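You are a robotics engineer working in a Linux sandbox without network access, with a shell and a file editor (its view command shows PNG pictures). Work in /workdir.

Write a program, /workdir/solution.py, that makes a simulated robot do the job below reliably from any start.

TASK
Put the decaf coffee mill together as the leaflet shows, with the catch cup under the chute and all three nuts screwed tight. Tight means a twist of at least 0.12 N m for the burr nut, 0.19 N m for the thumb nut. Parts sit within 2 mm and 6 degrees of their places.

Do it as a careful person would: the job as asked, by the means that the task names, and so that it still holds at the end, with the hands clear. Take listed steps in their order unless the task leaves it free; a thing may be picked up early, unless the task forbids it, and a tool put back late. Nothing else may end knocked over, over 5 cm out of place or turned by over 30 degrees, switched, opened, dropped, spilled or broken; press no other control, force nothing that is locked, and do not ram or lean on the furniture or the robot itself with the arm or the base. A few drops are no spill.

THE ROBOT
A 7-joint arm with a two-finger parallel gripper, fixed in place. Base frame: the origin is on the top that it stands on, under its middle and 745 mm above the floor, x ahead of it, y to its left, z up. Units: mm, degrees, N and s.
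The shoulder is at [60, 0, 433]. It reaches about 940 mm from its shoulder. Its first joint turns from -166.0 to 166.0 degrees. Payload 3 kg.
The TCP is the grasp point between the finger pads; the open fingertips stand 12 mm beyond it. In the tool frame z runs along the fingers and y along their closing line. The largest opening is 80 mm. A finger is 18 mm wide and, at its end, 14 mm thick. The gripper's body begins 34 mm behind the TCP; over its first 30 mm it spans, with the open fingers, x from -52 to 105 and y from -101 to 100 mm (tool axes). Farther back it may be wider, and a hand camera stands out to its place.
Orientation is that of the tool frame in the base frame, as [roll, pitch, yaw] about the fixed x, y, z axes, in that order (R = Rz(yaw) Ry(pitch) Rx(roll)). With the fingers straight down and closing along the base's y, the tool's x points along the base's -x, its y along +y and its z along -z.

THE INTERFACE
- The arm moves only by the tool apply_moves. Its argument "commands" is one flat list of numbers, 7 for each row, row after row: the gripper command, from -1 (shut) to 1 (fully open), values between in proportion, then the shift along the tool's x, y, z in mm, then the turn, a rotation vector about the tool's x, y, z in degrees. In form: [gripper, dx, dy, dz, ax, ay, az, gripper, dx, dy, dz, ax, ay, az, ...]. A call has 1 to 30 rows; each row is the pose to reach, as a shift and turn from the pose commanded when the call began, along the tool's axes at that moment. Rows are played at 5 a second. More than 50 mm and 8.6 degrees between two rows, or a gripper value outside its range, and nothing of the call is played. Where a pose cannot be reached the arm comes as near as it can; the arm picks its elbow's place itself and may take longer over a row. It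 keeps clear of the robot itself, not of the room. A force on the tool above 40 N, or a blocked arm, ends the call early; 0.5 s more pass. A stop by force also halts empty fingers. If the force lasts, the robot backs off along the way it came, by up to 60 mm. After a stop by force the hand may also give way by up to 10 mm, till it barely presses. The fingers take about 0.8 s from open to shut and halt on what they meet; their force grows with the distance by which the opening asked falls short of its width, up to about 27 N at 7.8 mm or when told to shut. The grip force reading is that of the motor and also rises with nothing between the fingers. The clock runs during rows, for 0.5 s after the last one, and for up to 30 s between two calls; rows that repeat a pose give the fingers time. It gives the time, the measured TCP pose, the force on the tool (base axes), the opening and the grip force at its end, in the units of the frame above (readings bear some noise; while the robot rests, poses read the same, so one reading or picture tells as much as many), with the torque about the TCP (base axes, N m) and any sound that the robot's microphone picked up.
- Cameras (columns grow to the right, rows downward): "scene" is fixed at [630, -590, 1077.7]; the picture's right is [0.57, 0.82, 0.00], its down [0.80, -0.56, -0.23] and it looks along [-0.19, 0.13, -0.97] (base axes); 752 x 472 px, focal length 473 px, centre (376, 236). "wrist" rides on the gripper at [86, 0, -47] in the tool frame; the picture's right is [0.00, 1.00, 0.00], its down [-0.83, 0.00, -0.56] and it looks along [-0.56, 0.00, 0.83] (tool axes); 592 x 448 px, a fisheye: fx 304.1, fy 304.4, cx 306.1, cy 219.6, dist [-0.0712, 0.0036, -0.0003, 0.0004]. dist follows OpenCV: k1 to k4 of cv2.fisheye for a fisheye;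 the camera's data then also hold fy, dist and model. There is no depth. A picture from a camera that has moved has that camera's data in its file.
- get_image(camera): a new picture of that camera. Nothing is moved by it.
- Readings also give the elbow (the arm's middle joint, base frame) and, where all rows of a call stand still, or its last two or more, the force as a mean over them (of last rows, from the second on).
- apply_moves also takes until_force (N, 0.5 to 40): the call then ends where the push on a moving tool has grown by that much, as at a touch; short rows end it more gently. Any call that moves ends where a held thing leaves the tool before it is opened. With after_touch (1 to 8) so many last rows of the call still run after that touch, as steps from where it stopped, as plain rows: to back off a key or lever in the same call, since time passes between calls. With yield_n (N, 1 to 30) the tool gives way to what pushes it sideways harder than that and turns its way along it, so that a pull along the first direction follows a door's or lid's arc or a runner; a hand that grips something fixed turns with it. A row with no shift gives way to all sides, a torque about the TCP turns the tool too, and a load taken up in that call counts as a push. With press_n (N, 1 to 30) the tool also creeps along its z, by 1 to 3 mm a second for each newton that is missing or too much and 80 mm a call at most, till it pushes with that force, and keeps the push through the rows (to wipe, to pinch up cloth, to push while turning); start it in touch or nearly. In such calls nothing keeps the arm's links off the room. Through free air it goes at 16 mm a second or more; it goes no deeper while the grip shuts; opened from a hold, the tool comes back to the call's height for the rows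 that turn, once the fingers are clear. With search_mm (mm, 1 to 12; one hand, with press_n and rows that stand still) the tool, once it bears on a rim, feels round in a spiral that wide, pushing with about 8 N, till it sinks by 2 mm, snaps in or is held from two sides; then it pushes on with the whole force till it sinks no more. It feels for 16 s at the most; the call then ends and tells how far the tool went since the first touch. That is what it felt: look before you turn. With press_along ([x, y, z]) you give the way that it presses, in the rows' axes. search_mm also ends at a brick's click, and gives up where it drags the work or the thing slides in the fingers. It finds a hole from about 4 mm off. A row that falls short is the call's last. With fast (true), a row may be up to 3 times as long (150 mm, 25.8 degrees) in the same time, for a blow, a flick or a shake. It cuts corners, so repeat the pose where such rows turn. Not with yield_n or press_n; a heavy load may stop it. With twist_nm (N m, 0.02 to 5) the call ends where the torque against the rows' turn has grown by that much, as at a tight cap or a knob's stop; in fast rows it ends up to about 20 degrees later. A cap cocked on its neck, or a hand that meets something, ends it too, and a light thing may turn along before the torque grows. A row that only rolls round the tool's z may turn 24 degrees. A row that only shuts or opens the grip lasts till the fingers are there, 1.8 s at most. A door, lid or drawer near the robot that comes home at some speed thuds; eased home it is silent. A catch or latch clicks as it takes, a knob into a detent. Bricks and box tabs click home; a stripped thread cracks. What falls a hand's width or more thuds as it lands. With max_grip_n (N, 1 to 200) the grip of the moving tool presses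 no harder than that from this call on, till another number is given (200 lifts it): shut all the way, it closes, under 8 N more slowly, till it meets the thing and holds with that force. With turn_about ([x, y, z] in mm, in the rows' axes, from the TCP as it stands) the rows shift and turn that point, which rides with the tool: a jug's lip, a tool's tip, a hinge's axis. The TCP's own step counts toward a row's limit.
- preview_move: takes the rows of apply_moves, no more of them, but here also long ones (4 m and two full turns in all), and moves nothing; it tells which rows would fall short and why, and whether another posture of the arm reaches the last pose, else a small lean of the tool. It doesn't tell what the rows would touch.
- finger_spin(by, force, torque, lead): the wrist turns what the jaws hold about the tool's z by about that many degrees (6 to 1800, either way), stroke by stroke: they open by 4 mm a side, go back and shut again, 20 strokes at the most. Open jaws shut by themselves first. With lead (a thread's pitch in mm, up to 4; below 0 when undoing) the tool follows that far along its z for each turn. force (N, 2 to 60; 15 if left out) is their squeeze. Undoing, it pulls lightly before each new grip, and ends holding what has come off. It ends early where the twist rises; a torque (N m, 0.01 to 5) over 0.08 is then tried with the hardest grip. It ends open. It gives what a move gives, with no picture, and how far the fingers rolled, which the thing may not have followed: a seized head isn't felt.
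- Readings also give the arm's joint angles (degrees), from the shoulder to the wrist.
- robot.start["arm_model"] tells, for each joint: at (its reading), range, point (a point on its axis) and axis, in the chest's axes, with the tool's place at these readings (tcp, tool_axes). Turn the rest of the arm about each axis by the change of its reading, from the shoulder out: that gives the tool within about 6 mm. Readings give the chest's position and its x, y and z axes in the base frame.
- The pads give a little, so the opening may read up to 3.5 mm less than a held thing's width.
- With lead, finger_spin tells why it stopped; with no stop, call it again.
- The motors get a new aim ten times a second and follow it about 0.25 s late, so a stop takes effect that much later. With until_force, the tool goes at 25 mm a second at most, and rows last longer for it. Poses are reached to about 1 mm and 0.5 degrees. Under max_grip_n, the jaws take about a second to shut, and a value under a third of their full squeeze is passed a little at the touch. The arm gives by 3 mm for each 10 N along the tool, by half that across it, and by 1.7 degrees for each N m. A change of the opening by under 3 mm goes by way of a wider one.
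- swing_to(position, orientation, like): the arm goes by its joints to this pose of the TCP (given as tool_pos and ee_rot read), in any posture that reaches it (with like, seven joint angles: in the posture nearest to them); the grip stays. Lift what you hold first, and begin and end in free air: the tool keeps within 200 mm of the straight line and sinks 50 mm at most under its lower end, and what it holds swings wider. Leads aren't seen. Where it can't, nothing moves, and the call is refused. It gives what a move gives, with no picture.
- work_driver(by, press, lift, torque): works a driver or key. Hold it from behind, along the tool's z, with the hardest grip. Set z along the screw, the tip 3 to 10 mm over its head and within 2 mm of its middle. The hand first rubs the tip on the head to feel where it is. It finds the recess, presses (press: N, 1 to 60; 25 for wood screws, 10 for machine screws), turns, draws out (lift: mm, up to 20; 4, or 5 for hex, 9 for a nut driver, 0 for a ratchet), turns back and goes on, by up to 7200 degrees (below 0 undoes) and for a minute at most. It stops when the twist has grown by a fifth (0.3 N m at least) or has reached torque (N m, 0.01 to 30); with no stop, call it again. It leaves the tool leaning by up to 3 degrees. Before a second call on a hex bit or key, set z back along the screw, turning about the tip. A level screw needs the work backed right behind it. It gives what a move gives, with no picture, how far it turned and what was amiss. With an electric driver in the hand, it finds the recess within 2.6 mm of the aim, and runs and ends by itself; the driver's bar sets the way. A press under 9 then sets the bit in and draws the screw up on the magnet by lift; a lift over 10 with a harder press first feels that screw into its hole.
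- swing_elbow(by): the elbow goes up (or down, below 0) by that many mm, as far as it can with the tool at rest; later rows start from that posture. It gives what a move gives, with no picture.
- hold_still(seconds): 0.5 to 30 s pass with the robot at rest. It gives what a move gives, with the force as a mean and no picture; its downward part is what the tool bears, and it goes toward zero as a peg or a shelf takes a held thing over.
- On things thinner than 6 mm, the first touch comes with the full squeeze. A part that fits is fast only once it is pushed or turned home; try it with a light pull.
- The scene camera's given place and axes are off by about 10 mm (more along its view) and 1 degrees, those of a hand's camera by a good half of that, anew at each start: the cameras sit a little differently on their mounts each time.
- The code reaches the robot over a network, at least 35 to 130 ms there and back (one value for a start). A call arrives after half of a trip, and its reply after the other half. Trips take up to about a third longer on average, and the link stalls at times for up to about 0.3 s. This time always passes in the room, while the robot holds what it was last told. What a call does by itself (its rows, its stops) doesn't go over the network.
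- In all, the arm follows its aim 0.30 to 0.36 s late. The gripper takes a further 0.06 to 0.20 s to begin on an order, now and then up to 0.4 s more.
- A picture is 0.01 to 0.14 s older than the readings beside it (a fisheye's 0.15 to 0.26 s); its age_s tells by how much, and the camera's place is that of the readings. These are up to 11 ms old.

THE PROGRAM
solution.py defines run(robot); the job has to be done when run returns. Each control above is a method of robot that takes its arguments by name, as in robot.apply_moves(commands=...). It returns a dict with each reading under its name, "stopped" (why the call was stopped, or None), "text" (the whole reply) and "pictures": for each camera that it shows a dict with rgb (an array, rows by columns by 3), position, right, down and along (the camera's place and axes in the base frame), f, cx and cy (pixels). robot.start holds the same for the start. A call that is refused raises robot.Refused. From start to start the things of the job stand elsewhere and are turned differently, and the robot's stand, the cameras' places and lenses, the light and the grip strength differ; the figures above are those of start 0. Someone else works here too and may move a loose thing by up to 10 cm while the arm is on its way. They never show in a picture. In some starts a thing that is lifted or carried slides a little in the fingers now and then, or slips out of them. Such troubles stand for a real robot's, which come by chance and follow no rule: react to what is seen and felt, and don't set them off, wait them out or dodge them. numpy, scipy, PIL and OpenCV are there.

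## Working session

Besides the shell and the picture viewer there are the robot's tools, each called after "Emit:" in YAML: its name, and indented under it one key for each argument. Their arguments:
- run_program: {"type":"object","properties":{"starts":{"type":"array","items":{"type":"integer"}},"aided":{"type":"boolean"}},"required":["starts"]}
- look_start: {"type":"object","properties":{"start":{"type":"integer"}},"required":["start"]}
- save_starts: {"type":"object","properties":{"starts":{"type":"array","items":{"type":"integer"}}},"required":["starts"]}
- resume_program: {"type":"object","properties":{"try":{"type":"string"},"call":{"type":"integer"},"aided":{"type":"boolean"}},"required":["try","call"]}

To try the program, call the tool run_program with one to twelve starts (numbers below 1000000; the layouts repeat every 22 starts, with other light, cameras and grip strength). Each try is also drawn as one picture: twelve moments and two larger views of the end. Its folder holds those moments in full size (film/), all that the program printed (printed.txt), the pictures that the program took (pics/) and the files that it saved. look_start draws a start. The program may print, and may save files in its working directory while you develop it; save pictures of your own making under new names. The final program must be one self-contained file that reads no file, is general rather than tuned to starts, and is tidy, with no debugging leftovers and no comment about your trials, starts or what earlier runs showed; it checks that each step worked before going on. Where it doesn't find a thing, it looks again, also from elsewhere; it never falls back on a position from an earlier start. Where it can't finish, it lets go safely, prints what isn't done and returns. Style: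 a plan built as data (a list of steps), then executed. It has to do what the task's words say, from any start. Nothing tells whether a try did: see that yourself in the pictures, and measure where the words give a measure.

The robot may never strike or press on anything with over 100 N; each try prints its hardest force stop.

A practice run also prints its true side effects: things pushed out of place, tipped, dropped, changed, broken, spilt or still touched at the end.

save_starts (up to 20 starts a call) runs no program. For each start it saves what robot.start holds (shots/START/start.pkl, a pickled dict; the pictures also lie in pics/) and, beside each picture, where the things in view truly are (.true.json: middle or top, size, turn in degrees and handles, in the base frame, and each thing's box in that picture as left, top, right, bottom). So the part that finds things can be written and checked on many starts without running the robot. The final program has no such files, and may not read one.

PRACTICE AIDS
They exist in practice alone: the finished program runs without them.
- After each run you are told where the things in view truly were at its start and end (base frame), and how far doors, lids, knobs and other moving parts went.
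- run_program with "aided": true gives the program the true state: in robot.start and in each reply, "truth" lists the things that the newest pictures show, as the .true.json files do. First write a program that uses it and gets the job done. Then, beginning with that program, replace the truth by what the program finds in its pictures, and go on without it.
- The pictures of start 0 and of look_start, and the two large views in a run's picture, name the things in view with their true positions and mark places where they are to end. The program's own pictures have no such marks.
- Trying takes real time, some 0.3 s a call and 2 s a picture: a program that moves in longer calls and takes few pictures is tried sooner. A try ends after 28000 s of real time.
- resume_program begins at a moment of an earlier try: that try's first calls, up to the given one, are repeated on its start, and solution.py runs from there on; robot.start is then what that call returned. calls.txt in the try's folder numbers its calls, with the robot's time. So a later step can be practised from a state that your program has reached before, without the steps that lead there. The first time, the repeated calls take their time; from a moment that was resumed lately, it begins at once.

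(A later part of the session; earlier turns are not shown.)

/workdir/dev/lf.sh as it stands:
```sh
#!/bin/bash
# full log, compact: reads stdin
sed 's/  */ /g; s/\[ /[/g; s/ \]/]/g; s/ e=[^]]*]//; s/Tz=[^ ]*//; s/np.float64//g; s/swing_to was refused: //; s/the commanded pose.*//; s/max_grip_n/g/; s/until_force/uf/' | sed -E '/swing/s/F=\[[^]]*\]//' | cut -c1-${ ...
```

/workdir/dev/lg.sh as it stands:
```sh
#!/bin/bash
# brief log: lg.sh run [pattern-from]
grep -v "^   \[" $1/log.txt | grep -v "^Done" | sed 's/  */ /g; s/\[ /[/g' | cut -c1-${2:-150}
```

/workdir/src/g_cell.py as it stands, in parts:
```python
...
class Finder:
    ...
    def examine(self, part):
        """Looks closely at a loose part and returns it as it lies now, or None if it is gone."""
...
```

Emit:
run_program:
  starts: [30,40,22,37,25,35]
  aided: true

```text
start 30: the program ran to its end; ended at 2779 s after 874 calls; force stops 5, the hardest at 43 N; side effects: none; picture: runs/022_start30/film.png
truly, at the start (base frame, mm): catch cup middle [576.0, -217.0, 43.0], turned -55.0 degrees; sweeper wheel middle [467.0, -139.0, 20.0], turned -106.0 degrees; cone burr middle [431.0, -22.0, 22.0], turned -39.0 degrees; burr chamber middle [598.0, -58.0, 28.0], turned 151.0 degrees; ring burr middle [666.0, -181.0, 13.0], turned -57.0 degrees; bridge plate middle [209.0, 124.0, 28.0], turned 135.0 degrees; spring middle [367.0, 250.0, 35.0], turned 149.0 degrees; spring middle [508.0, 162.0, 23.0], turned 144.0 degrees; hopper middle [146.0, 257.0, 52.0], turned 118.0 degrees; hopper lid middle [243.0, 378.0, 28.0], turned 19.0 degrees; burr nut middle [317.0, 165.0, 20.0], turned 2.0 degrees; thumb nut middle [179.0, 22.0, 7.0], turned -101.0 degrees; thumb nut middle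 [472.0, 123.0, 19.0], turned -81.0 degrees; mill base middle [354.0, 36.0, 100.0], turned 135.0 degrees; blue parts board middle [382.0, 64.0, 14.0], turned 135.0 degrees
truly, at the end (base frame, mm): catch cup middle [384.0, 65.0, 58.0], turned 20.0 degrees; cone burr middle [333.0, 14.0, 152.0], turned -54.0 degrees; burr chamber middle [345.0, 26.0, 136.0], turned 135.0 degrees; ring burr middle [332.0, 14.0, 155.0], turned 153.0 degrees; bridge plate middle [206.0, 139.0, 28.0], turned 159.0 degrees; spring middle [301.0, 45.0, 143.0], turned -135.0 degrees; spring middle [364.0, -17.0, 143.0], turned 84.0 degrees; hopper middle [146.0, 257.0, 52.0], turned 118.0 degrees; hopper lid middle [243.0, 378.0, 28.0], turned 18.0 degrees; burr nut middle [332.0, 14.0, 170.0], turned 16.0 degrees; thumb nut middle [168.0, 54.0, 12.0], turned -45.0 degrees; thumb nut middle [472.0, 123.0, 19.0], turned -81.0 degrees; mill base middle [354.0, 36.0, 100.0], turned 135.0 degrees; blue parts board middle [382.0, 64.0, 14.0], turned 135.0 degrees; coffee mill leaflet middle [286.0, -246.0, 133.0], turned 133.0 degrees
Trouble: there is no free way for the arm
Trouble: the bridge plate slipped out of the fingers
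Trouble: there is no free way for the arm
Trouble: there is no free way for the arm
Trouble: there is no free way for the arm
Trouble: there is no free way for the arm
Trouble: there is no free way for the arm
Trouble: there is no free way for the arm
Trouble: there is no free way for the arm
Trouble: there is no free way for the arm
Trouble: there is no free way for the arm
Trouble: there is no free way for the arm
Trouble: there is no free way for the arm
Trouble: there is no free way for the arm
Trouble: there is no free way for the arm
Stopped: the bridge plate could not be put on
Not done: slide the bridge plate onto both posts
Not done: screw a thumb nut onto the left post
Not done: screw a thumb nut onto the right post
Not done: set the hopper into the bridge plate
Not done: put the lid on the hopper

start 40: the program ran to its end; ended at 2520 s after 973 calls; force stops 0; side effects: none; picture: runs/022_start40/film.png
truly, at the start (base frame, mm): catch cup middle [646.0, 319.0, 37.0], turned 90.0 degrees; sweeper wheel middle [461.0, 239.0, 20.0], turned 108.0 degrees; cone burr middle [168.0, 300.0, 22.0], turned 41.0 degrees; burr chamber middle [299.0, 454.0, 28.0], turned 88.0 degrees; ring burr middle [537.0, 263.0, 23.0], turned 151.0 degrees; bridge plate middle [110.0, 235.0, 28.0], turned -180.0 degrees; spring middle [210.0, 461.0, 35.0], turned 97.0 degrees; spring middle [-100.0, 265.0, 7.0], turned 95.0 degrees; hopper middle [-151.0, 349.0, 28.0], turned -74.0 degrees; hopper lid middle [58.0, 487.0, 22.0], turned -105.0 degrees; burr nut middle [472.0, 290.0, 20.0], turned 91.0 degrees; thumb nut middle [254.0, 144.0, 7.0], turned 145.0 degrees; thumb nut middle [-11.0, 434.0, 19.0], turned -12.0 degrees; coffee mill leaflet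 middle [474.0, -29.0, 133.0], turned -177.0 degrees; mill base middle [275.0, 276.0, 100.0], turned -180.0 degrees; blue parts board middle [275.0, 315.0, 14.0], turned -180.0 degrees
truly, at the end (base frame, mm): catch cup middle [275.0, 317.0, 58.0], turned -15.0 degrees; burr chamber middle [275.0, 262.0, 136.0], turned 179.0 degrees; ring burr middle [274.0, 244.0, 155.0], turned -104.0 degrees; bridge plate middle [276.0, 246.0, 170.0], turned 0.0 degrees; spring middle [319.0, 245.0, 143.0], turned -57.0 degrees; hopper middle [275.0, 246.0, 206.0], turned 23.0 degrees; hopper lid middle [275.0, 246.0, 254.0], turned 32.0 degrees; thumb nut middle [319.0, 244.0, 181.0], turned -137.0 degrees; thumb nut middle [231.0, 245.0, 181.0], turned 9.0 degrees; mill base middle [275.0, 276.0, 100.0], turned 180.0 degrees; blue parts board middle [275.0, 315.0, 14.0], turned 180.0 degrees
Trouble: the hand met something on its way to the spring
Trouble: the fingers missed the spring

start 22: the program ran to its end; ended at 1902 s after 662 calls; force stops 0; side effects: none; picture: runs/022_start22/film.png
truly, at the start (base frame, mm): catch cup middle [485.0, -657.0, 38.0], turned 161.0 degrees; sweeper wheel middle [476.0, -523.0, 16.0], turned 22.0 degrees; cone burr middle [475.0, -254.0, 17.0], turned -123.0 degrees; burr chamber middle [315.0, -744.0, 24.0], turned 27.0 degrees; ring burr middle [193.0, -542.0, 23.0], turned 11.0 degrees; bridge plate middle [235.0, -210.0, 28.0], turned 90.0 degrees; spring middle [330.0, -118.0, 35.0], turned -18.0 degrees; spring middle [299.0, -282.0, 35.0], turned 64.0 degrees; hopper middle [245.0, -90.0, 52.0], turned 90.0 degrees; hopper lid middle [366.0, -48.0, 28.0], turned -134.0 degrees; burr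 nut middle [419.0, -372.0, 20.0], turned 147.0 degrees; thumb nut middle [443.0, -181.0, 19.0], turned 149.0 degrees; thumb nut middle [145.0, -371.0, 7.0], turned 4.0 degrees; mill base middle [276.0, -375.0, 100.0], turned 90.0 degrees; blue parts board middle [315.0, -375.0, 14.0], turned 90.0 degrees
truly, at the end (base frame, mm): catch cup middle [316.0, -375.0, 58.0], turned -17.0 degrees; burr chamber middle [262.0, -374.0, 136.0], turned 89.0 degrees; ring burr middle [245.0, -375.0, 155.0], turned 25.0 degrees; bridge plate middle [245.0, -375.0, 170.0], turned 89.0 degrees; spring middle [244.0, -418.0, 143.0], turned -74.0 degrees; hopper middle [245.0, -375.0, 206.0], turned 75.0 degrees; hopper lid middle [245.0, -375.0, 254.0], turned -74.0 degrees; thumb nut middle [245.0, -331.0, 181.0], turned 98.0 degrees; thumb nut middle [244.0, -419.0, 181.0], turned 92.0 degrees; mill base middle [276.0, -375.0, 100.0], turned 90.0 degrees; blue parts board middle [315.0, -375.0, 14.0], turned 90.0 degrees; coffee mill leaflet middle [-14.0, -544.0, 133.0], turned 84.0 degrees
Trouble: there is no free way for the arm

start 37: the program ran to its end; ended at 1806 s after 826 calls; force stops 0; side effects: none; picture: runs/022_start37/film.png
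truly, at the start (base frame, mm): catch cup middle [574.0, 268.0, 43.0], turned 23.0 degrees; sweeper wheel middle [524.0, 478.0, 15.0], turned -125.0 degrees; cone burr middle [478.0, 287.0, 22.0], turned -74.0 degrees; burr chamber middle [677.0, 286.0, 28.0], turned -110.0 degrees; ring burr middle [657.0, 463.0, 23.0], turned -14.0 degrees; bridge plate middle [210.0, 235.0, 28.0], turned 180.0 degrees; spring middle [229.0, 455.0, 35.0], turned -174.0 degrees; spring middle [367.0, 385.0, 35.0], turned 66.0 degrees; hopper middle [-36.0, 308.0, 28.0], turned -64.0 degrees; hopper lid middle [75.0, 473.0, 25.0], turned 35.0 degrees; burr nut middle [268.0, 464.0, 20.0], turned -85.0 degrees; thumb nut middle [206.0, 138.0, 7.0], turned 115.0 degrees; thumb nut middle [394.0, 487.0, 7.0], turned -146.0 degrees
truly, at the end (base frame, mm): catch cup middle [376.0, 317.0, 58.0], turned 68.0 degrees; burr chamber middle [375.0, 263.0, 136.0], turned -180.0 degrees; ring burr middle [375.0, 245.0, 155.0], turned -14.0 degrees; bridge plate middle [376.0, 246.0, 170.0], turned 180.0 degrees; hopper middle [-36.0, 308.0, 28.0], turned -64.0 degrees; hopper lid middle [75.0, 476.0, 24.0], turned 35.0 degrees; burr nut middle [375.0, 245.0, 170.0], turned -57.0 degrees; thumb nut middle [419.0, 245.0, 181.0], turned 102.0 degrees; thumb nut middle [331.0, 245.0, 181.0], turned -171.0 degrees; mill base middle [375.0, 276.0, 100.0], turned 180.0 degrees; blue parts board middle [375.0, 315.0, 14.0], turned 180.0 degrees
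Trouble: there is no free way for the arm
Trouble: there is no free way for the arm
Trouble: there is no free way for the arm
Trouble: there is no free way for the arm
Trouble: there is no free way for the arm
Trouble: there is no free way for the arm
Trouble: there is no free way for the arm
Trouble: there is no free way for the arm
Trouble: there is no free way for the arm
Trouble: there is no free way for the arm
Trouble: there is no free way for the arm
Trouble: there is no free way for the arm
Stopped: the hopper could not be put on
Not done: set the hopper into the bridge plate
Not done: put the lid on the hopper

start 25: the program ran to its end; ended at 2684 s after 1133 calls; force stops 13, the hardest at 60 N; side effects: mill hopper on the floor; picture: runs/022_start25/film.png
truly, at the start (base frame, mm): catch cup middle [488.0, -148.0, 43.0], turned -113.0 degrees; sweeper wheel middle [603.0, 117.0, 20.0], turned 173.0 degrees; cone burr middle [710.0, 49.0, 10.0], turned 45.0 degrees; burr chamber middle [627.0, -181.0, 28.0], turned 18.0 degrees; ring burr middle [764.0, -30.0, 20.0], turned 57.0 degrees; bridge plate middle [244.0, 159.0, 28.0], turned 135.0 degrees; spring middle [353.0, -40.0, 35.0], turned 95.0 degrees; spring middle [404.0, 358.0, 7.0], turned 131.0 degrees; hopper middle [486.0, 230.0, 52.0], turned 79.0 degrees; hopper lid middle [339.0, 245.0, 28.0], turned -137.0 degrees; burr nut middle [651.0, -61.0, 20.0], turned -145.0 degrees; thumb nut middle [199.0, 268.0, 19.0], turned -43.0 degrees; thumb nut middle [148.0, 304.0, 19.0], turned 113.0 degrees; coffee mill leaflet middle [361.0, -276.0, 133.0], turned 141.0 degrees; mill base middle [390.0, 71.0, 100.0], turned 135.0 degrees; blue parts board middle [417.0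, 99.0, 14.0], turned 135.0 degrees
truly, at the end (base frame, mm): catch cup middle [419.0, 101.0, 58.0], turned -58.0 degrees; cone burr middle [367.0, 50.0, 152.0], turned -30.0 degrees; burr chamber middle [379.0, 62.0, 136.0], turned 135.0 degrees; ring burr middle [366.0, 50.0, 155.0], turned -122.0 degrees; bridge plate middle [368.0, 50.0, 170.0], turned 134.0 degrees; hopper middle [1016.0, 64.0, -717.0], turned 173.0 degrees; hopper lid middle [339.0, 245.0, 28.0], turned -137.0 degrees; burr nut middle [367.0, 50.0, 170.0], turned -52.0 degrees; thumb nut middle [398.0, 18.0, 181.0], turned -159.0 degrees; thumb nut middle [336.0, 81.0, 181.0], turned -151.0 degrees; mill base middle [389.0, 72.0, 100.0], turned 135.0 degrees; blue parts board middle [417.0, 99.0, 14.0], turned 135.0 degrees; coffee mill leaflet middle [361.0, -276.0, 133.0], turned 141.0 degrees
Trouble: the sweeper wheel slipped out of the fingers
Trouble: the arm was stopped on its way: the held thing left the tool; the commanded pose is now the measured one
Trouble: the arm was stopped on its way: the held thing left the tool; the commanded pose is now the measured one
Stopped: the hopper was not found
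Not done: set the hopper into the bridge plate
Not done: put the lid on the hopper

start 35: the program ran to its end; ended at 2948 s after 1159 calls; force stops 0; side effects: none; picture: runs/022_start35/film.png
truly, at the start (base frame, mm): catch cup middle [293.0, -690.0, 43.0], turned -87.0 degrees; sweeper wheel middle [435.0, -685.0, 20.0], turned -70.0 degrees; cone burr middle [477.0, -255.0, 16.0], turned 123.0 degrees; burr chamber middle [448.0, -457.0, 28.0], turned -152.0 degrees; ring burr middle [421.0, -349.0, 23.0], turned 106.0 degrees; bridge plate middle [235.0, -210.0, 28.0], turned 90.0 degrees; spring middle [261.0, -63.0, 35.0], turned 162.0 degrees; spring middle [310.0, -80.0, 35.0], turned 145.0 degrees; hopper middle [410.0, 49.0, 28.0], turned 179.0 degrees; hopper lid middle [332.0, -16.0, 25.0], turned 97.0 degrees; burr nut middle [209.0, -504.0, 20.0], turned 4.0 degrees; thumb nut middle [406.0, -116.0, 19.0], turned -42.0 degrees; mill base middle [276.0, -375.0, 100.0], turned 90.0 degrees; blue parts board middle [315.0, -375.0, 14.0], turned 90.0 degrees
truly, at the end (base frame, mm): catch cup middle [317.0, -376.0, 58.0], turned -128.0 degrees; burr chamber middle [263.0, -375.0, 136.0], turned 90.0 degrees; bridge plate middle [246.0, -376.0, 170.0], turned -90.0 degrees; spring middle [245.0, -332.0, 143.0], turned 86.0 degrees; hopper middle [245.0, -375.0, 206.0], turned -162.0 degrees; hopper lid middle [246.0, -375.0, 254.0], turned 111.0 degrees; thumb nut middle [245.0, -419.0, 181.0], turned -39.0 degrees; thumb nut middle [245.0, -331.0, 181.0], turned 114.0 degrees; mill base middle [276.0, -375.0, 100.0], turned 90.0 degrees; blue parts board middle [315.0, -375.0, 14.0], turned 90.0 degrees
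Trouble: the arm was stopped on its way: the held thing left the tool; the commanded pose is now the measured one
Trouble: the catch cup is no longer where it was
Trouble: the cone burr is no longer where it was
Trouble: there is no free way for the arm
Trouble: there is no free way for the arm
Trouble: there is no free way for the arm
Trouble: there is no free way for the arm
Trouble: there is no free way for the arm
Trouble: there is no free way for the arm
Trouble: there is no free way for the arm
Trouble: there is no free way for the arm
Trouble: there is no free way for the arm
Trouble: there is no free way for the arm
Trouble: there is no free way for the arm
Trouble: the hand met something on its way to the thumb nut
Trouble: the arm was stopped on its way: the held thing left the tool; the commanded pose is now the measured one
```

```bash
cd /workdir; dev/lg.sh runs/022_start30 130 | sed -n 2,32p; grep -n "stopped" runs/022_start30/log.txt | grep -v "TOUCH\|torque asked" | dev/lf.sh 200 | head -8; echo; grep -n "stopped" runs/022_start25/log.txt | grep -v "TOUCH\|torque asked" | dev/lf.sh 170 | head -18
```

```text
 examine (3s): thumb nut [178.3 22.8 7. ] tilt 0.0 sc 0.99 pic26 TRUE d=[0.7 -0.8 0. ] tilt 0
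 by_parking (5s): None
 access (10s): None
 access (12s): thumb nut lean -20 gap 1.4 o 58 n 18
Trouble: there is no free way for the arm
 examine (2s): bridge plate [208.5 124.2 27.9] tilt 0.0 sc 1.12 pic29 TRUE d=[0.5 -0.2 0.1] tilt 0
 by_parking (11s): None
 access (14s): bridge plate lean -5 gap 11.0 o 75 n 10
 take [-0.1 -0.5 0. ] z 24.0 bridge plate [208.5 123.7 27.9] tilt 0.0 sc 0.97 pic30 TRUE d=[0.5 0.3 0.1] tilt 0
Trouble: the bridge plate slipped out of the fingers
 search (8s): ['bridge 1.08 0', 'missing', []]
 examine (4s): thumb nut [178.7 22.4 7. ] tilt 0.0 sc 0.92 pic38 TRUE d=[0.3 -0.4 0. ] tilt 0
 by_parking (5s): None
 access (9s): None
 access (10s): thumb nut lean -20 gap 1.4 o 59 n 17
 take [-0.3 0.3 0. ] z 0.0 thumb nut [178.4 22.7 7. ] tilt 0.0 sc 0.71 pic39 TRUE d=[0.6 -0.7 -0. ] tilt 0
 look_in_hand (0s): moved [-0.2 0. -0.3] turned [-0. -0. -0.] thumb nut [185.2 56.2 98.6] tilt 8.0 sc 0.74 pic40 TRUE d=[-0.2 -0.2
 parking (0s): lean -20 at [514. 78. 32.] tilt 0
Trouble: there is no free way for the arm
 parking (0s): lean -20 at [511. 74. 32.] tilt 0
 parking (0s): lean -20 at [506. 80. 32.] tilt 0
 parking (0s): lean -20 at [511. 81. 32.] tilt 0
 examine (11s): None
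 search (16s): ['missing', ['thumb nut']]
 !! swing_to was refused: it found no way there; nothing moved [-119. 372. 172.] [122. 12. -9. 158. -16. 0. -95.]
 !! swing_to was refused: it found no way there; nothing moved [-119. 372. 172.] [122. 12. -9. 158. -16. 0. -95.]
 !! swing_to was refused: it found no way there; nothing moved [-119. 372. 172.] [122. 12. -9. 158. -16. 0. -95.]
 !! swing_to was refused: it found no way there; nothing moved [-119. 372. 172.] [122. 12. -9. 158. -16. 0. -95.]
 !! swing_to was refused: it found no way there; nothing moved [-119. 372. 202.] [115. 5. -2. 159. -16. 6. -95.]
 !! swing_to was refused: it found no way there; nothing moved [-102. 387. 237.] [112. -1. 0. 159. -6. 11. -89.]
 !! swing_to was refused: it found no way there; nothing moved [-119. 372. 172.] [122. 12. -9. 158. -16. 0. -95.]
51: [328.0] apply p=[217.08 148.66 66.34] tilt=10.2 w=0.0 F=[0.3 -0.7 -0.4]  {'uf': 14} stopped in row 9: the held thing left the tool; 
164: [764.7] swing p=[-83.58 437.76 243.53] tilt=18.1 w=32.7   dq=12 q=[103 3 4 156 -10 2 -86] stopped: the force on the tool passed its limit at 40 N (the readings are from after the stop); 
165: [766.2] swing p=[-84.18 435.36 240.43] tilt=18.4 w=32.7   dq=73 q=[102 4 5 156 -10 2 -91] stopped: the force on the tool passed its limit at 40 N (the readings are from after the stop); 
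167: [773.6] swing p=[-127.5 365.22 163.2] tilt=9.4 w=32.7   dq=8 q=[111 13 0 154 -46 6 -158] stopped: the force on the tool passed its limit at 41 N (the readings are from after the stop); 
169: [779.1] swing p=[-73.96 424.24 165.37] tilt=10.8 w=32.7   dq=11 q=[98 16 3 151 -36 2 -179] stopped: the force on the tool passed its limit at 40 N (the readings are from after the stop); 
172: [789.4] swing p=[-59.11 439.16 179.] tilt=12.7 w=32.7   dq=98 q=[104 15 -3 151 -34 2 -175] stopped: the force on the tool passed its limit at 43 N (the readings are from after the stop); 

62: [206.3] apply p=[604.12 116.47 75.7] tilt=0.0 w=0.0 F=[0.5 0.5 0.8]  {'uf': 14} stopped in row 6: the held thing left the tool; 
82: [268.4] swing p=[473.42 77.21 205.02] tilt=0.2 w=0.0   dq=3 q=[9 6 2 153 0 21 33] heard: thud | stopped: the held thing left the tool; 
83:Trouble: the arm was stopped on its way: the held thing left the tool; 
331: [992.6] apply p=[397.32 19.05 198.71] tilt=0.6 w=24.3 F=[-0.2 0.9 0.1]  {'press_n': 8, 'press_along': [0.0034906514152237317, 0.0034906301489806817, 0.99998781535269
386: [1616.7] swing p=[497.2 154.47 213.22] tilt=0.5 w=12.6   dq=0 q=[20 10 0 144 0 26 -3] heard: thud, thud | stopped: the held thing left the tool; 
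387:Trouble: the arm was stopped on its way: the held thing left the tool; 
447: [1840.2] swing p=[-113.05 399.93 201.] tilt=11.5 w=0.0   dq=20 q=[109 8 1 154 -32 8 -141] stopped: the force on the tool passed its limit at 40 N (the readings are f
448: [1842.0] swing p=[-108.55 402.93 193.1] tilt=8.0 w=0.0   dq=57 q=[106 10 4 154 -14 9 -131] stopped: the force on the tool passed its limit at 40 N (the readings are 
452: [1851.9] swing p=[-127.93 367.16 169.28] tilt=11.4 w=0.0   dq=44 q=[122 13 -11 155 -46 3 -150] stopped: the force on the tool passed its limit at 43 N (the readings 
521: [2143.4] swing p=[-116.25 426.04 296.77] tilt=14.8 w=0.0   dq=8 q=[108 -6 5 153 17 20 98] stopped: the force on the tool passed its limit at 40 N (the readings are f
522: [2144.9] swing p=[-112.05 425.04 291.97] tilt=15.0 w=0.0   dq=111 q=[108 -5 4 153 19 19 93] stopped: the force on the tool passed its limit at 40 N (the readings are
523: [2146.9] swing p=[-80.05 444.74 310.87] tilt=18.7 w=0.0   dq=69 q=[108 -8 1 154 18 16 70] stopped: the force on the tool passed its limit at 40 N (the readings are f
526: [2153.0] swing p=[-59.65 470.84 334.07] tilt=20.1 w=0.0   dq=5 q=[105 -8 -1 152 -2 16 -87] stopped: the force on the tool passed its limit at 40 N (the readings are 
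528: [2154.6] swing p=[-64.25 464.04 325.77] tilt=20.0 w=0.0   dq=6 q=[105 -8 0 153 -2 15 -88] stopped: the force on the tool passed its limit at 40 N (the readings are f
530: [2156.1] swing p=[-65.05 460.74 323.87] tilt=20.0 w=0.0   dq=25 q=[106 -8 -1 153 -1 15 -92] stopped: the force on the tool passed its limit at 40 N (the readings are
532: [2157.7] swing p=[-64.35 458.24 321.37] tilt=20.3 w=0.0   dq=32 q=[107 -8 -2 154 0 14 -99] stopped: the force on the tool passed its limit at 40 N (the readings are 
547: [2172.3] swing p=[-98.88 413.28 256.6] tilt=15.4 w=0.0   dq=17 q=[104 -2 7 158 -5 8 -98] stopped: the force on the tool passed its limit at 40 N (the readings are fr
550: [2177.9] swing p=[-49.48 475.98 342.] tilt=22.9 w=0.0   dq=21 q=[101 -9 3 152 11 14 33] stopped: the force on the tool passed its limit at 60 N (the readings are fro
```

```bash
cd /workdir; grep -h -A1 "^==" runs/0{18,19,22}_*/log.txt >/dev/null; for r in runs/0{18,19,22}_*; do dev/lg.sh $r | grep -A1 "^==" | grep -c "examine.*None" | tr '\n' ' '; done; echo; dev/lg.sh runs/022_start37 130 | sed -n '/== set the hopper/,$p' | head -7; dev/lg.sh runs/022_start35 130 | grep -B5 -m1 "no free way"; grep -B3 -m1 "no free way" runs/022_start35/log.txt | head -1| dev/lf.sh;  dev/lg.sh runs/022_start22 130 | grep -B3 -m1 "no free way"; dev/lg.sh runs/022_start30 130 | sed -n '/== slide the bridge/,$p' | head -8
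```

```text
0 0 0 0 0 0 0 0 0 0 0 0 0 0 0 0 
== set the hopper into the bridge plate cpu 324
 !! swing_to was refused: it found no way there; nothing moved [-35. 310. 122.] [112. 17. -2. 168. 5. -8. -166.]
 !! swing_to was refused: it found no way there; nothing moved [-35. 310. 122.] [112. 17. -2. 168. 5. -8. -166.]
 !! swing_to was refused: it found no way there; nothing moved [-35. 310. 122.] [112. 17. -2. 168. 5. -8. -166.]
 !! swing_to was refused: it found no way there; nothing moved [-35. 310. 122.] [112. 17. -2. 168. 5. -8. -166.]
 !! swing_to was refused: it found no way there; nothing moved [-35. 310. 122.] [112. 17. -2. 168. 5. -8. -166.]
 !! swing_to was refused: it found no way there; nothing moved [-35. 310. 122.] [112. 17. -2. 168. 5. -8. -166.]
 !! swing_to was refused: it found no way there; nothing moved [262. -63. 101.] [6. 27. -39. 172. -65. -20. -102.]
 !! swing_to was refused: it found no way there; nothing moved [262. -63. 101.] [6. 27. -39. 172. -65. -20. -102.]
 !! swing_to was refused: it found no way there; nothing moved [262. -63. 101.] [6. 27. -39. 172. -65. -20. -102.]
 !! swing_to was refused: it found no way there; nothing moved [262. -63. 101.] [6. 27. -39. 172. -65. -20. -102.]
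 !! swing_to was refused: it found no way there; nothing moved [262. -63. 101.] [6. 27. -39. 172. -65. -20. -102.]
Trouble: there is no free way for the arm
 !! it found no way there; nothing moved [262. -63. 101.] [6. 27. -39. 172. -65. -20. -102.]
 direct (5s): hold lean 0 at [-14. 0. 7.5] c1.4 pick lean 0 c0.6 o72 put lean 0 c0.2
 take [-0.4 -0.3 0. ] z 24.0 bridge plate [235.2 -210.4 27.9] tilt 0.0 sc 1.05 pic109 TRUE d=[-0.2 0.4 0.1] tilt 0
 look_in_hand (0s): moved [-0. 0.1 -0.2] turned [-0. -0. -0.1] bridge plate [234.7 -209.8 73.4] tilt 0.2 sc 0.86 pic110 TRUE d=[-0
Trouble: there is no free way for the arm
== slide the bridge plate onto both posts cpu 540
 examine (2s): bridge plate [205.9 139.1 27.9] tilt 0.0 sc 1.14 pic158 TRUE d=[0.1 -0.1 0.1] tilt 0
 direct (5s): hold lean 20 at [-1.03 0. 11.82] c1.2 pick lean 20 c1.5 o72 put lean 20 c0.6
 !! swing_to was refused: it found no way there; nothing moved [221. 133. 108.] [-34. 26. 37. 172. -56. 9. 80.]
 !! swing_to was refused: it found no way there; nothing moved [221. 133. 108.] [-34. 26. 37. 172. -56. 9. 80.]
 !! swing_to was refused: it found no way there; nothing moved [221. 133. 108.] [-34. 26. 37. 172. -56. 9. 80.]
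 !! swing_to was refused: it found no way there; nothing moved [221. 133. 108.] [-34. 26. 37. 172. -56. 9. 80.]
 !! swing_to was refused: it found no way there; nothing moved [221. 133. 108.] [-34. 26. 37. 172. -56. 9. 80.]
```

```bash
cd /workdir; wc -l src/*.py; cat src/f_arm.py
```

```text
   288 src/a_geometry.py
    57 src/b_models.py
    74 src/c_parts.py
   295 src/d_sight.py
   230 src/e_find.py
   210 src/f_arm.py
   318 src/g_cell.py
   341 src/h_grasp.py
   283 src/i_hands.py
    51 src/j_plan.py
  2147 total


# ---------------------------------------------------------------------------------------------
# The arm: kinematics, free space and moves
# ---------------------------------------------------------------------------------------------

class Trouble(Exception):
    """Something did not go as planned."""


class Kinematics:
    """The arm's joints as robot.start describes them. All methods take many postures at once."""

    MARGIN = np.array([4, 4, 4, 2, 4, 3, 4])         # how far the joints have to stay from their ends
    ROOM = np.array([15, 15, 15, 8, 8, 12, 18])      # and how far they like to
    FLIP = 155

    def __init__(self, start):
        model, chest = start["arm_model"], np.array(start["chest position"])
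        self.at, (self.low, self.high) = np.array(model["at"]), np.array(model["range"]).T
        self.points, self.axes = np.array(model["point"]) + chest, unit(model["axis"])
        axes = Rotation.from_matrix(np.array(model["tool_axes"]).T).as_matrix()
        self.tool = pose(model["tcp"] + chest, axes)
        elbow, wrist, axis = self.points[3], self.points[4], self.axes
        balls = [(2, self.points[2] - k * axis[2], 70) for k in (0, 100)]
        balls += [(3, elbow + k * axis[3], 68) for k in (-55, 55)]
        balls += [(4, wrist - k * axis[4], 62) for k in (384, 300, 220)]
        balls += [(4, wrist - k * axis[4] + out * axis[5], r) for k, out, r in ((160, 45, 50), (80, 75, 45), (0, 75, 55))]
        balls += [(5, wrist, 58)]
        balls += [(6, carry(self.tool, (x, 0, z)), r)
                  for x, z, r in ((0, -240, 52), (0, -195, 52), (0, -145, 48), (-55, -130, 34))]
        self.ball_links, self.ball_points, self.ball_radii = map(np.array, zip(*balls))

    def links(self, joints):
        """How each link has moved from the described posture."""
        joints = np.atleast_2d(joints)
        turns = Rotation.from_rotvec(((joints - self.at)[..., None] * self.axes).reshape(-1, 3), degrees=True)
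        steps = np.tile(np.eye(4), (len(joints), 7, 1, 1))
        steps[..., :3, :3] = turns.as_matrix().reshape(-1, 7, 3, 3)
        steps[..., :3, 3] = self.points - np.einsum("njab,jb->nja", steps[..., :3, :3], self.points)
        for k in range(1, 7):
            steps[:, k] = steps[:, k - 1] @ steps[:, k]
        return steps

    def tools(self, joints):
        return self.links(joints)[:, 6] @ self.tool

    def balls(self, joints):
        links = self.links(joints)[:, self.ball_links]
        return np.einsum("njab,jb->nja", links[..., :3, :3], self.ball_points) + links[..., :3, 3]

    def seeds(self, tools, flip):
        """Rough postures for the tool poses, with the wrist straight (0) or turned over (1, -1)."""
        out = tools[:, :3, 3] - 210 * tools[:, :3, 2] - self.points[1]
        seeds = np.where(norm(out)[:, None] < 380, [0, 0, 0, 160, 0, 20, 0.0], [0, 20, 0, 115, 0, 55, 0])
        if flip:
            seeds[:] = -35 * flip, 14, 42 * flip, 149, self.FLIP * flip, -22, -150 * flip
        yaw = np.degrees(np.arctan2(tools[:, 1, 0] + tools[:, 0, 1], tools[:, 0, 0] - tools[:, 1, 1]))
        dead = (self.low[6] + self.high[6]) / 2 - 180
        seeds[:, 0] += bearing(out.T)
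        seeds[:, 6] = (seeds[:, 6] + bearing(out.T) + 180 - yaw - dead) % 360 + dead
        return seeds

    def refine(self, tools, joints, rounds=6):
        """Postures near the given ones for the tool poses, and which of them reach their pose."""
        low, high = self.low + self.MARGIN, self.high - self.MARGIN
        joints = np.clip(np.broadcast_to(joints, (len(tools), 7)), low, high)
        easy = np.outer(self.FLIP * np.round(joints[:, 4] / 200), np.eye(7)[4])
        for ease in [1.0] * rounds + [0.0] * 5:
            links = self.links(joints)
            now = links[:, 6] @ self.tool
            twist = Rotation.from_matrix(tools[:, :3, :3] @ now[:, :3, :3].transpose(0, 2, 1)).as_rotvec()
            miss = np.hstack([tools[:, :3, 3] - now[:, :3, 3], 300 * twist])
            axes = np.einsum("njab,jb->nja", links[..., :3, :3], self.axes)
            pivots = np.einsum("njab,jb->nja", links[..., :3, :3], self.points) + links[..., :3, 3]
            terms = np.radians(np.concatenate([np.cross(axes, now[:, None, :3, 3] - pivots), 300 * axes], 2))
            cramped = joints - np.clip(joints, self.low + self.ROOM, self.high - self.ROOM)
            springs = ease * np.array([0, 0, 0.03, 0, 0.004, 0, 0])
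            stops = ease * np.array([1, 1, 1, 4, 10, 1, 1]) / 20 * (cramped != 0)
            stuck = (1 - ease) * 100 * ((joints <= low) | (joints >= high))
            matrix = terms @ terms.transpose(0, 2, 1) + (springs + stops + stuck + 0.03)[..., None] * np.eye(7)
            pull = terms @ miss[..., None] - (springs * (joints - easy) + stops * cramped)[..., None]
            step = np.linalg.solve(matrix, pull)[..., 0]
            joints = np.clip(joints + step / np.maximum(np.abs(step).max(axis=1) / 20, 1)[:, None], low, high)
        return joints, (norm(miss) < 0.5) & (np.abs(self.elbow_lean(joints)) < 35) & (joints[:, 3] > 36)

    def solve(self, tools):
        """Postures with the elbow up for the tool poses, and which of them reach their pose. Where
        the elbow can't bend enough, close to the shoulder, the wrist turns over."""
        tools = np.asarray(tools).reshape(-1, 4, 4)
        joints, reached = self.refine(tools, self.seeds(tools, 0), 16)
        for flip in (1, -1):
            close = np.flatnonzero((joints[:, 3] > 165) | (np.abs(joints[:, 4]) > 100))
            if len(close):
                flipped, better = self.refine(tools[close], self.seeds(tools[close], flip), 10)
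                better &= ~reached[close] | (self.strain(flipped) < self.strain(joints[close]))
                joints[close[better]], reached[close[better]] = flipped[better], True
        return joints, reached

    @staticmethod
    def elbow_lean(joints):
        return np.degrees(np.arcsin(np.prod(np.sin(np.radians(joints[..., 1:3])), axis=-1)))

    def strain(self, joints):
        """Grows as a posture nears the joints' ends, leans the elbow or twists the forearm."""
        room = np.minimum(joints - self.low, self.high - joints) / (1.3 * self.ROOM)
        room[..., 3] = np.minimum(room[..., 3], (joints[..., 3] - 30) / 20)
        return (np.sum(np.maximum(1 - room, 0) ** 2, axis=-1) + (self.elbow_lean(joints) / 25) ** 2
                + (joints[..., 4] / 130) ** 2)


@functools.cache
def hand_skin(step):
    points = skin(HAND_BODY, step)
    return points[np.min([solid.distance(points) for solid in HAND_BODY], axis=0) > -0.5]


@functools.lru_cache(maxsize=64)
def hand_balls(opening, step):
    """The hand's surface as small balls, whose radius is the gap that it has to keep."""
    tips, body = skin(fingers(opening), step), hand_skin(1.5 * step + 3)
    return np.vstack([tips, body]), np.r_[np.full(len(tips), 0.8), np.full(len(body), 3.5)]


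def lowest(frames, points):
    """For each frame, the height of the lowest of the points."""
    return (frames[:, 2, :3] @ points.T).min(axis=1) + frames[:, 2, 3]


def clearance(bodies, frames, points, radii, enough):
    """The least gap between the bodies and the balls, which are put at each of the frames."""
    frames = np.asarray(frames).reshape(-1, 4, 4)
    radii = np.tile(np.broadcast_to(radii, len(points)), len(frames))
    points = (points @ frames[:, :3, :3].transpose(0, 2, 1) + frames[:, None, :3, 3]).reshape(-1, 3)
    for body in bodies:
        enough = body.clearance(points, radii, enough)
        if enough < -5:
            break
    return enough


class Arm:
    """The robot's controls, with its latest readings and the pose that it was last told to take."""

    def __init__(self, robot):
        self.robot = robot
        self.asked, self.aim, self.bias = 80, np.eye(4), np.eye(4)
        self.read(robot.start)

    def read(self, reply):
        axes = Rotation.from_euler("xyz", reply["ee_rot"], degrees=True).as_matrix()
        self.tool = self.bias @ pose(reply["tool_pos"], axes)
        self.joints = np.array(reply["joint angles"])
        self.opening = reply["gripper_width"]
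        self.force, self.torque = np.array(reply["contact_force"]), np.array(reply["wrist_torque"])
        self.stopped, self.text = reply["stopped"], reply["text"]
        if norm(offset(self.aim, self.tool)) > 2:
            self.aim = self.tool

    def call(self, control, aim, **arguments):
        try:
            reply = getattr(self.robot, control)(**arguments)
        except self.robot.Refused as refusal:
            raise Trouble(f"{control} was refused: {refusal}") from refusal
        self.aim = aim
        self.read(reply)

    def agree_with(self, view):
        """Rids the readings of the small shift by which they differ from the hand camera's place."""
        shift = pose(view.tool[:3, 3] - self.tool[:3, 3])
        self.bias, self.tool, self.aim = shift @ self.bias, shift @ self.tool, shift @ self.aim

    def play(self, steps, **options):
        rows = [[self.asked / 40 - 1, *step] for step in steps]
        self.call("apply_moves", self.aim @ nudge(steps[-1]), commands=np.ravel(rows).tolist(), **options)

    def line(self, goal, pace=10, **options):
        """Moves the tool straight to the goal, by about `pace` mm a row."""
        way = offset(self.aim, goal)
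        count = int(np.clip(np.ceil(max(norm(way[:3]) / pace, norm(way[3:]) / 5)), 1, 30))
        self.play([way * (k + 1) / count for k in range(count)], **options)

    def follow(self, poses, **options):
        self.play([offset(self.aim, tool) for tool in poses], **options)

    def rise(self, by):
        self.line(pose(by * Z) @ self.aim)

    def swing(self, goal, joints):
        angles = Rotation.from_matrix(goal[:3, :3]).as_euler("xyz", degrees=True)
        place = into(self.bias, goal[:3, 3])
        self.call("swing_to", goal, position=place.tolist(), orientation=angles.tolist(), like=joints.tolist())

    def press_down(self, force, **options):
        self.play([np.zeros(6)] * 5, press_n=force, press_along=(-self.tool[2, :3]).tolist(), **options)

    def spin(self, by, lead, torque):
        self.call("finger_spin", np.eye(4), by=by, lead=lead, torque=torque)
        self.asked = self.opening

    def grip(self, opening, force=200):
        self.asked = float(np.clip(opening, 0, 80))
        self.play([np.zeros(6)] * 2, max_grip_n=force)

    def rest(self, seconds):
        self.call("hold_still", self.aim, seconds=seconds)

    def picture(self, camera="wrist"):
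        self.rest(0.5)
        return self.robot.get_image(camera=camera)["pictures"][camera]
```

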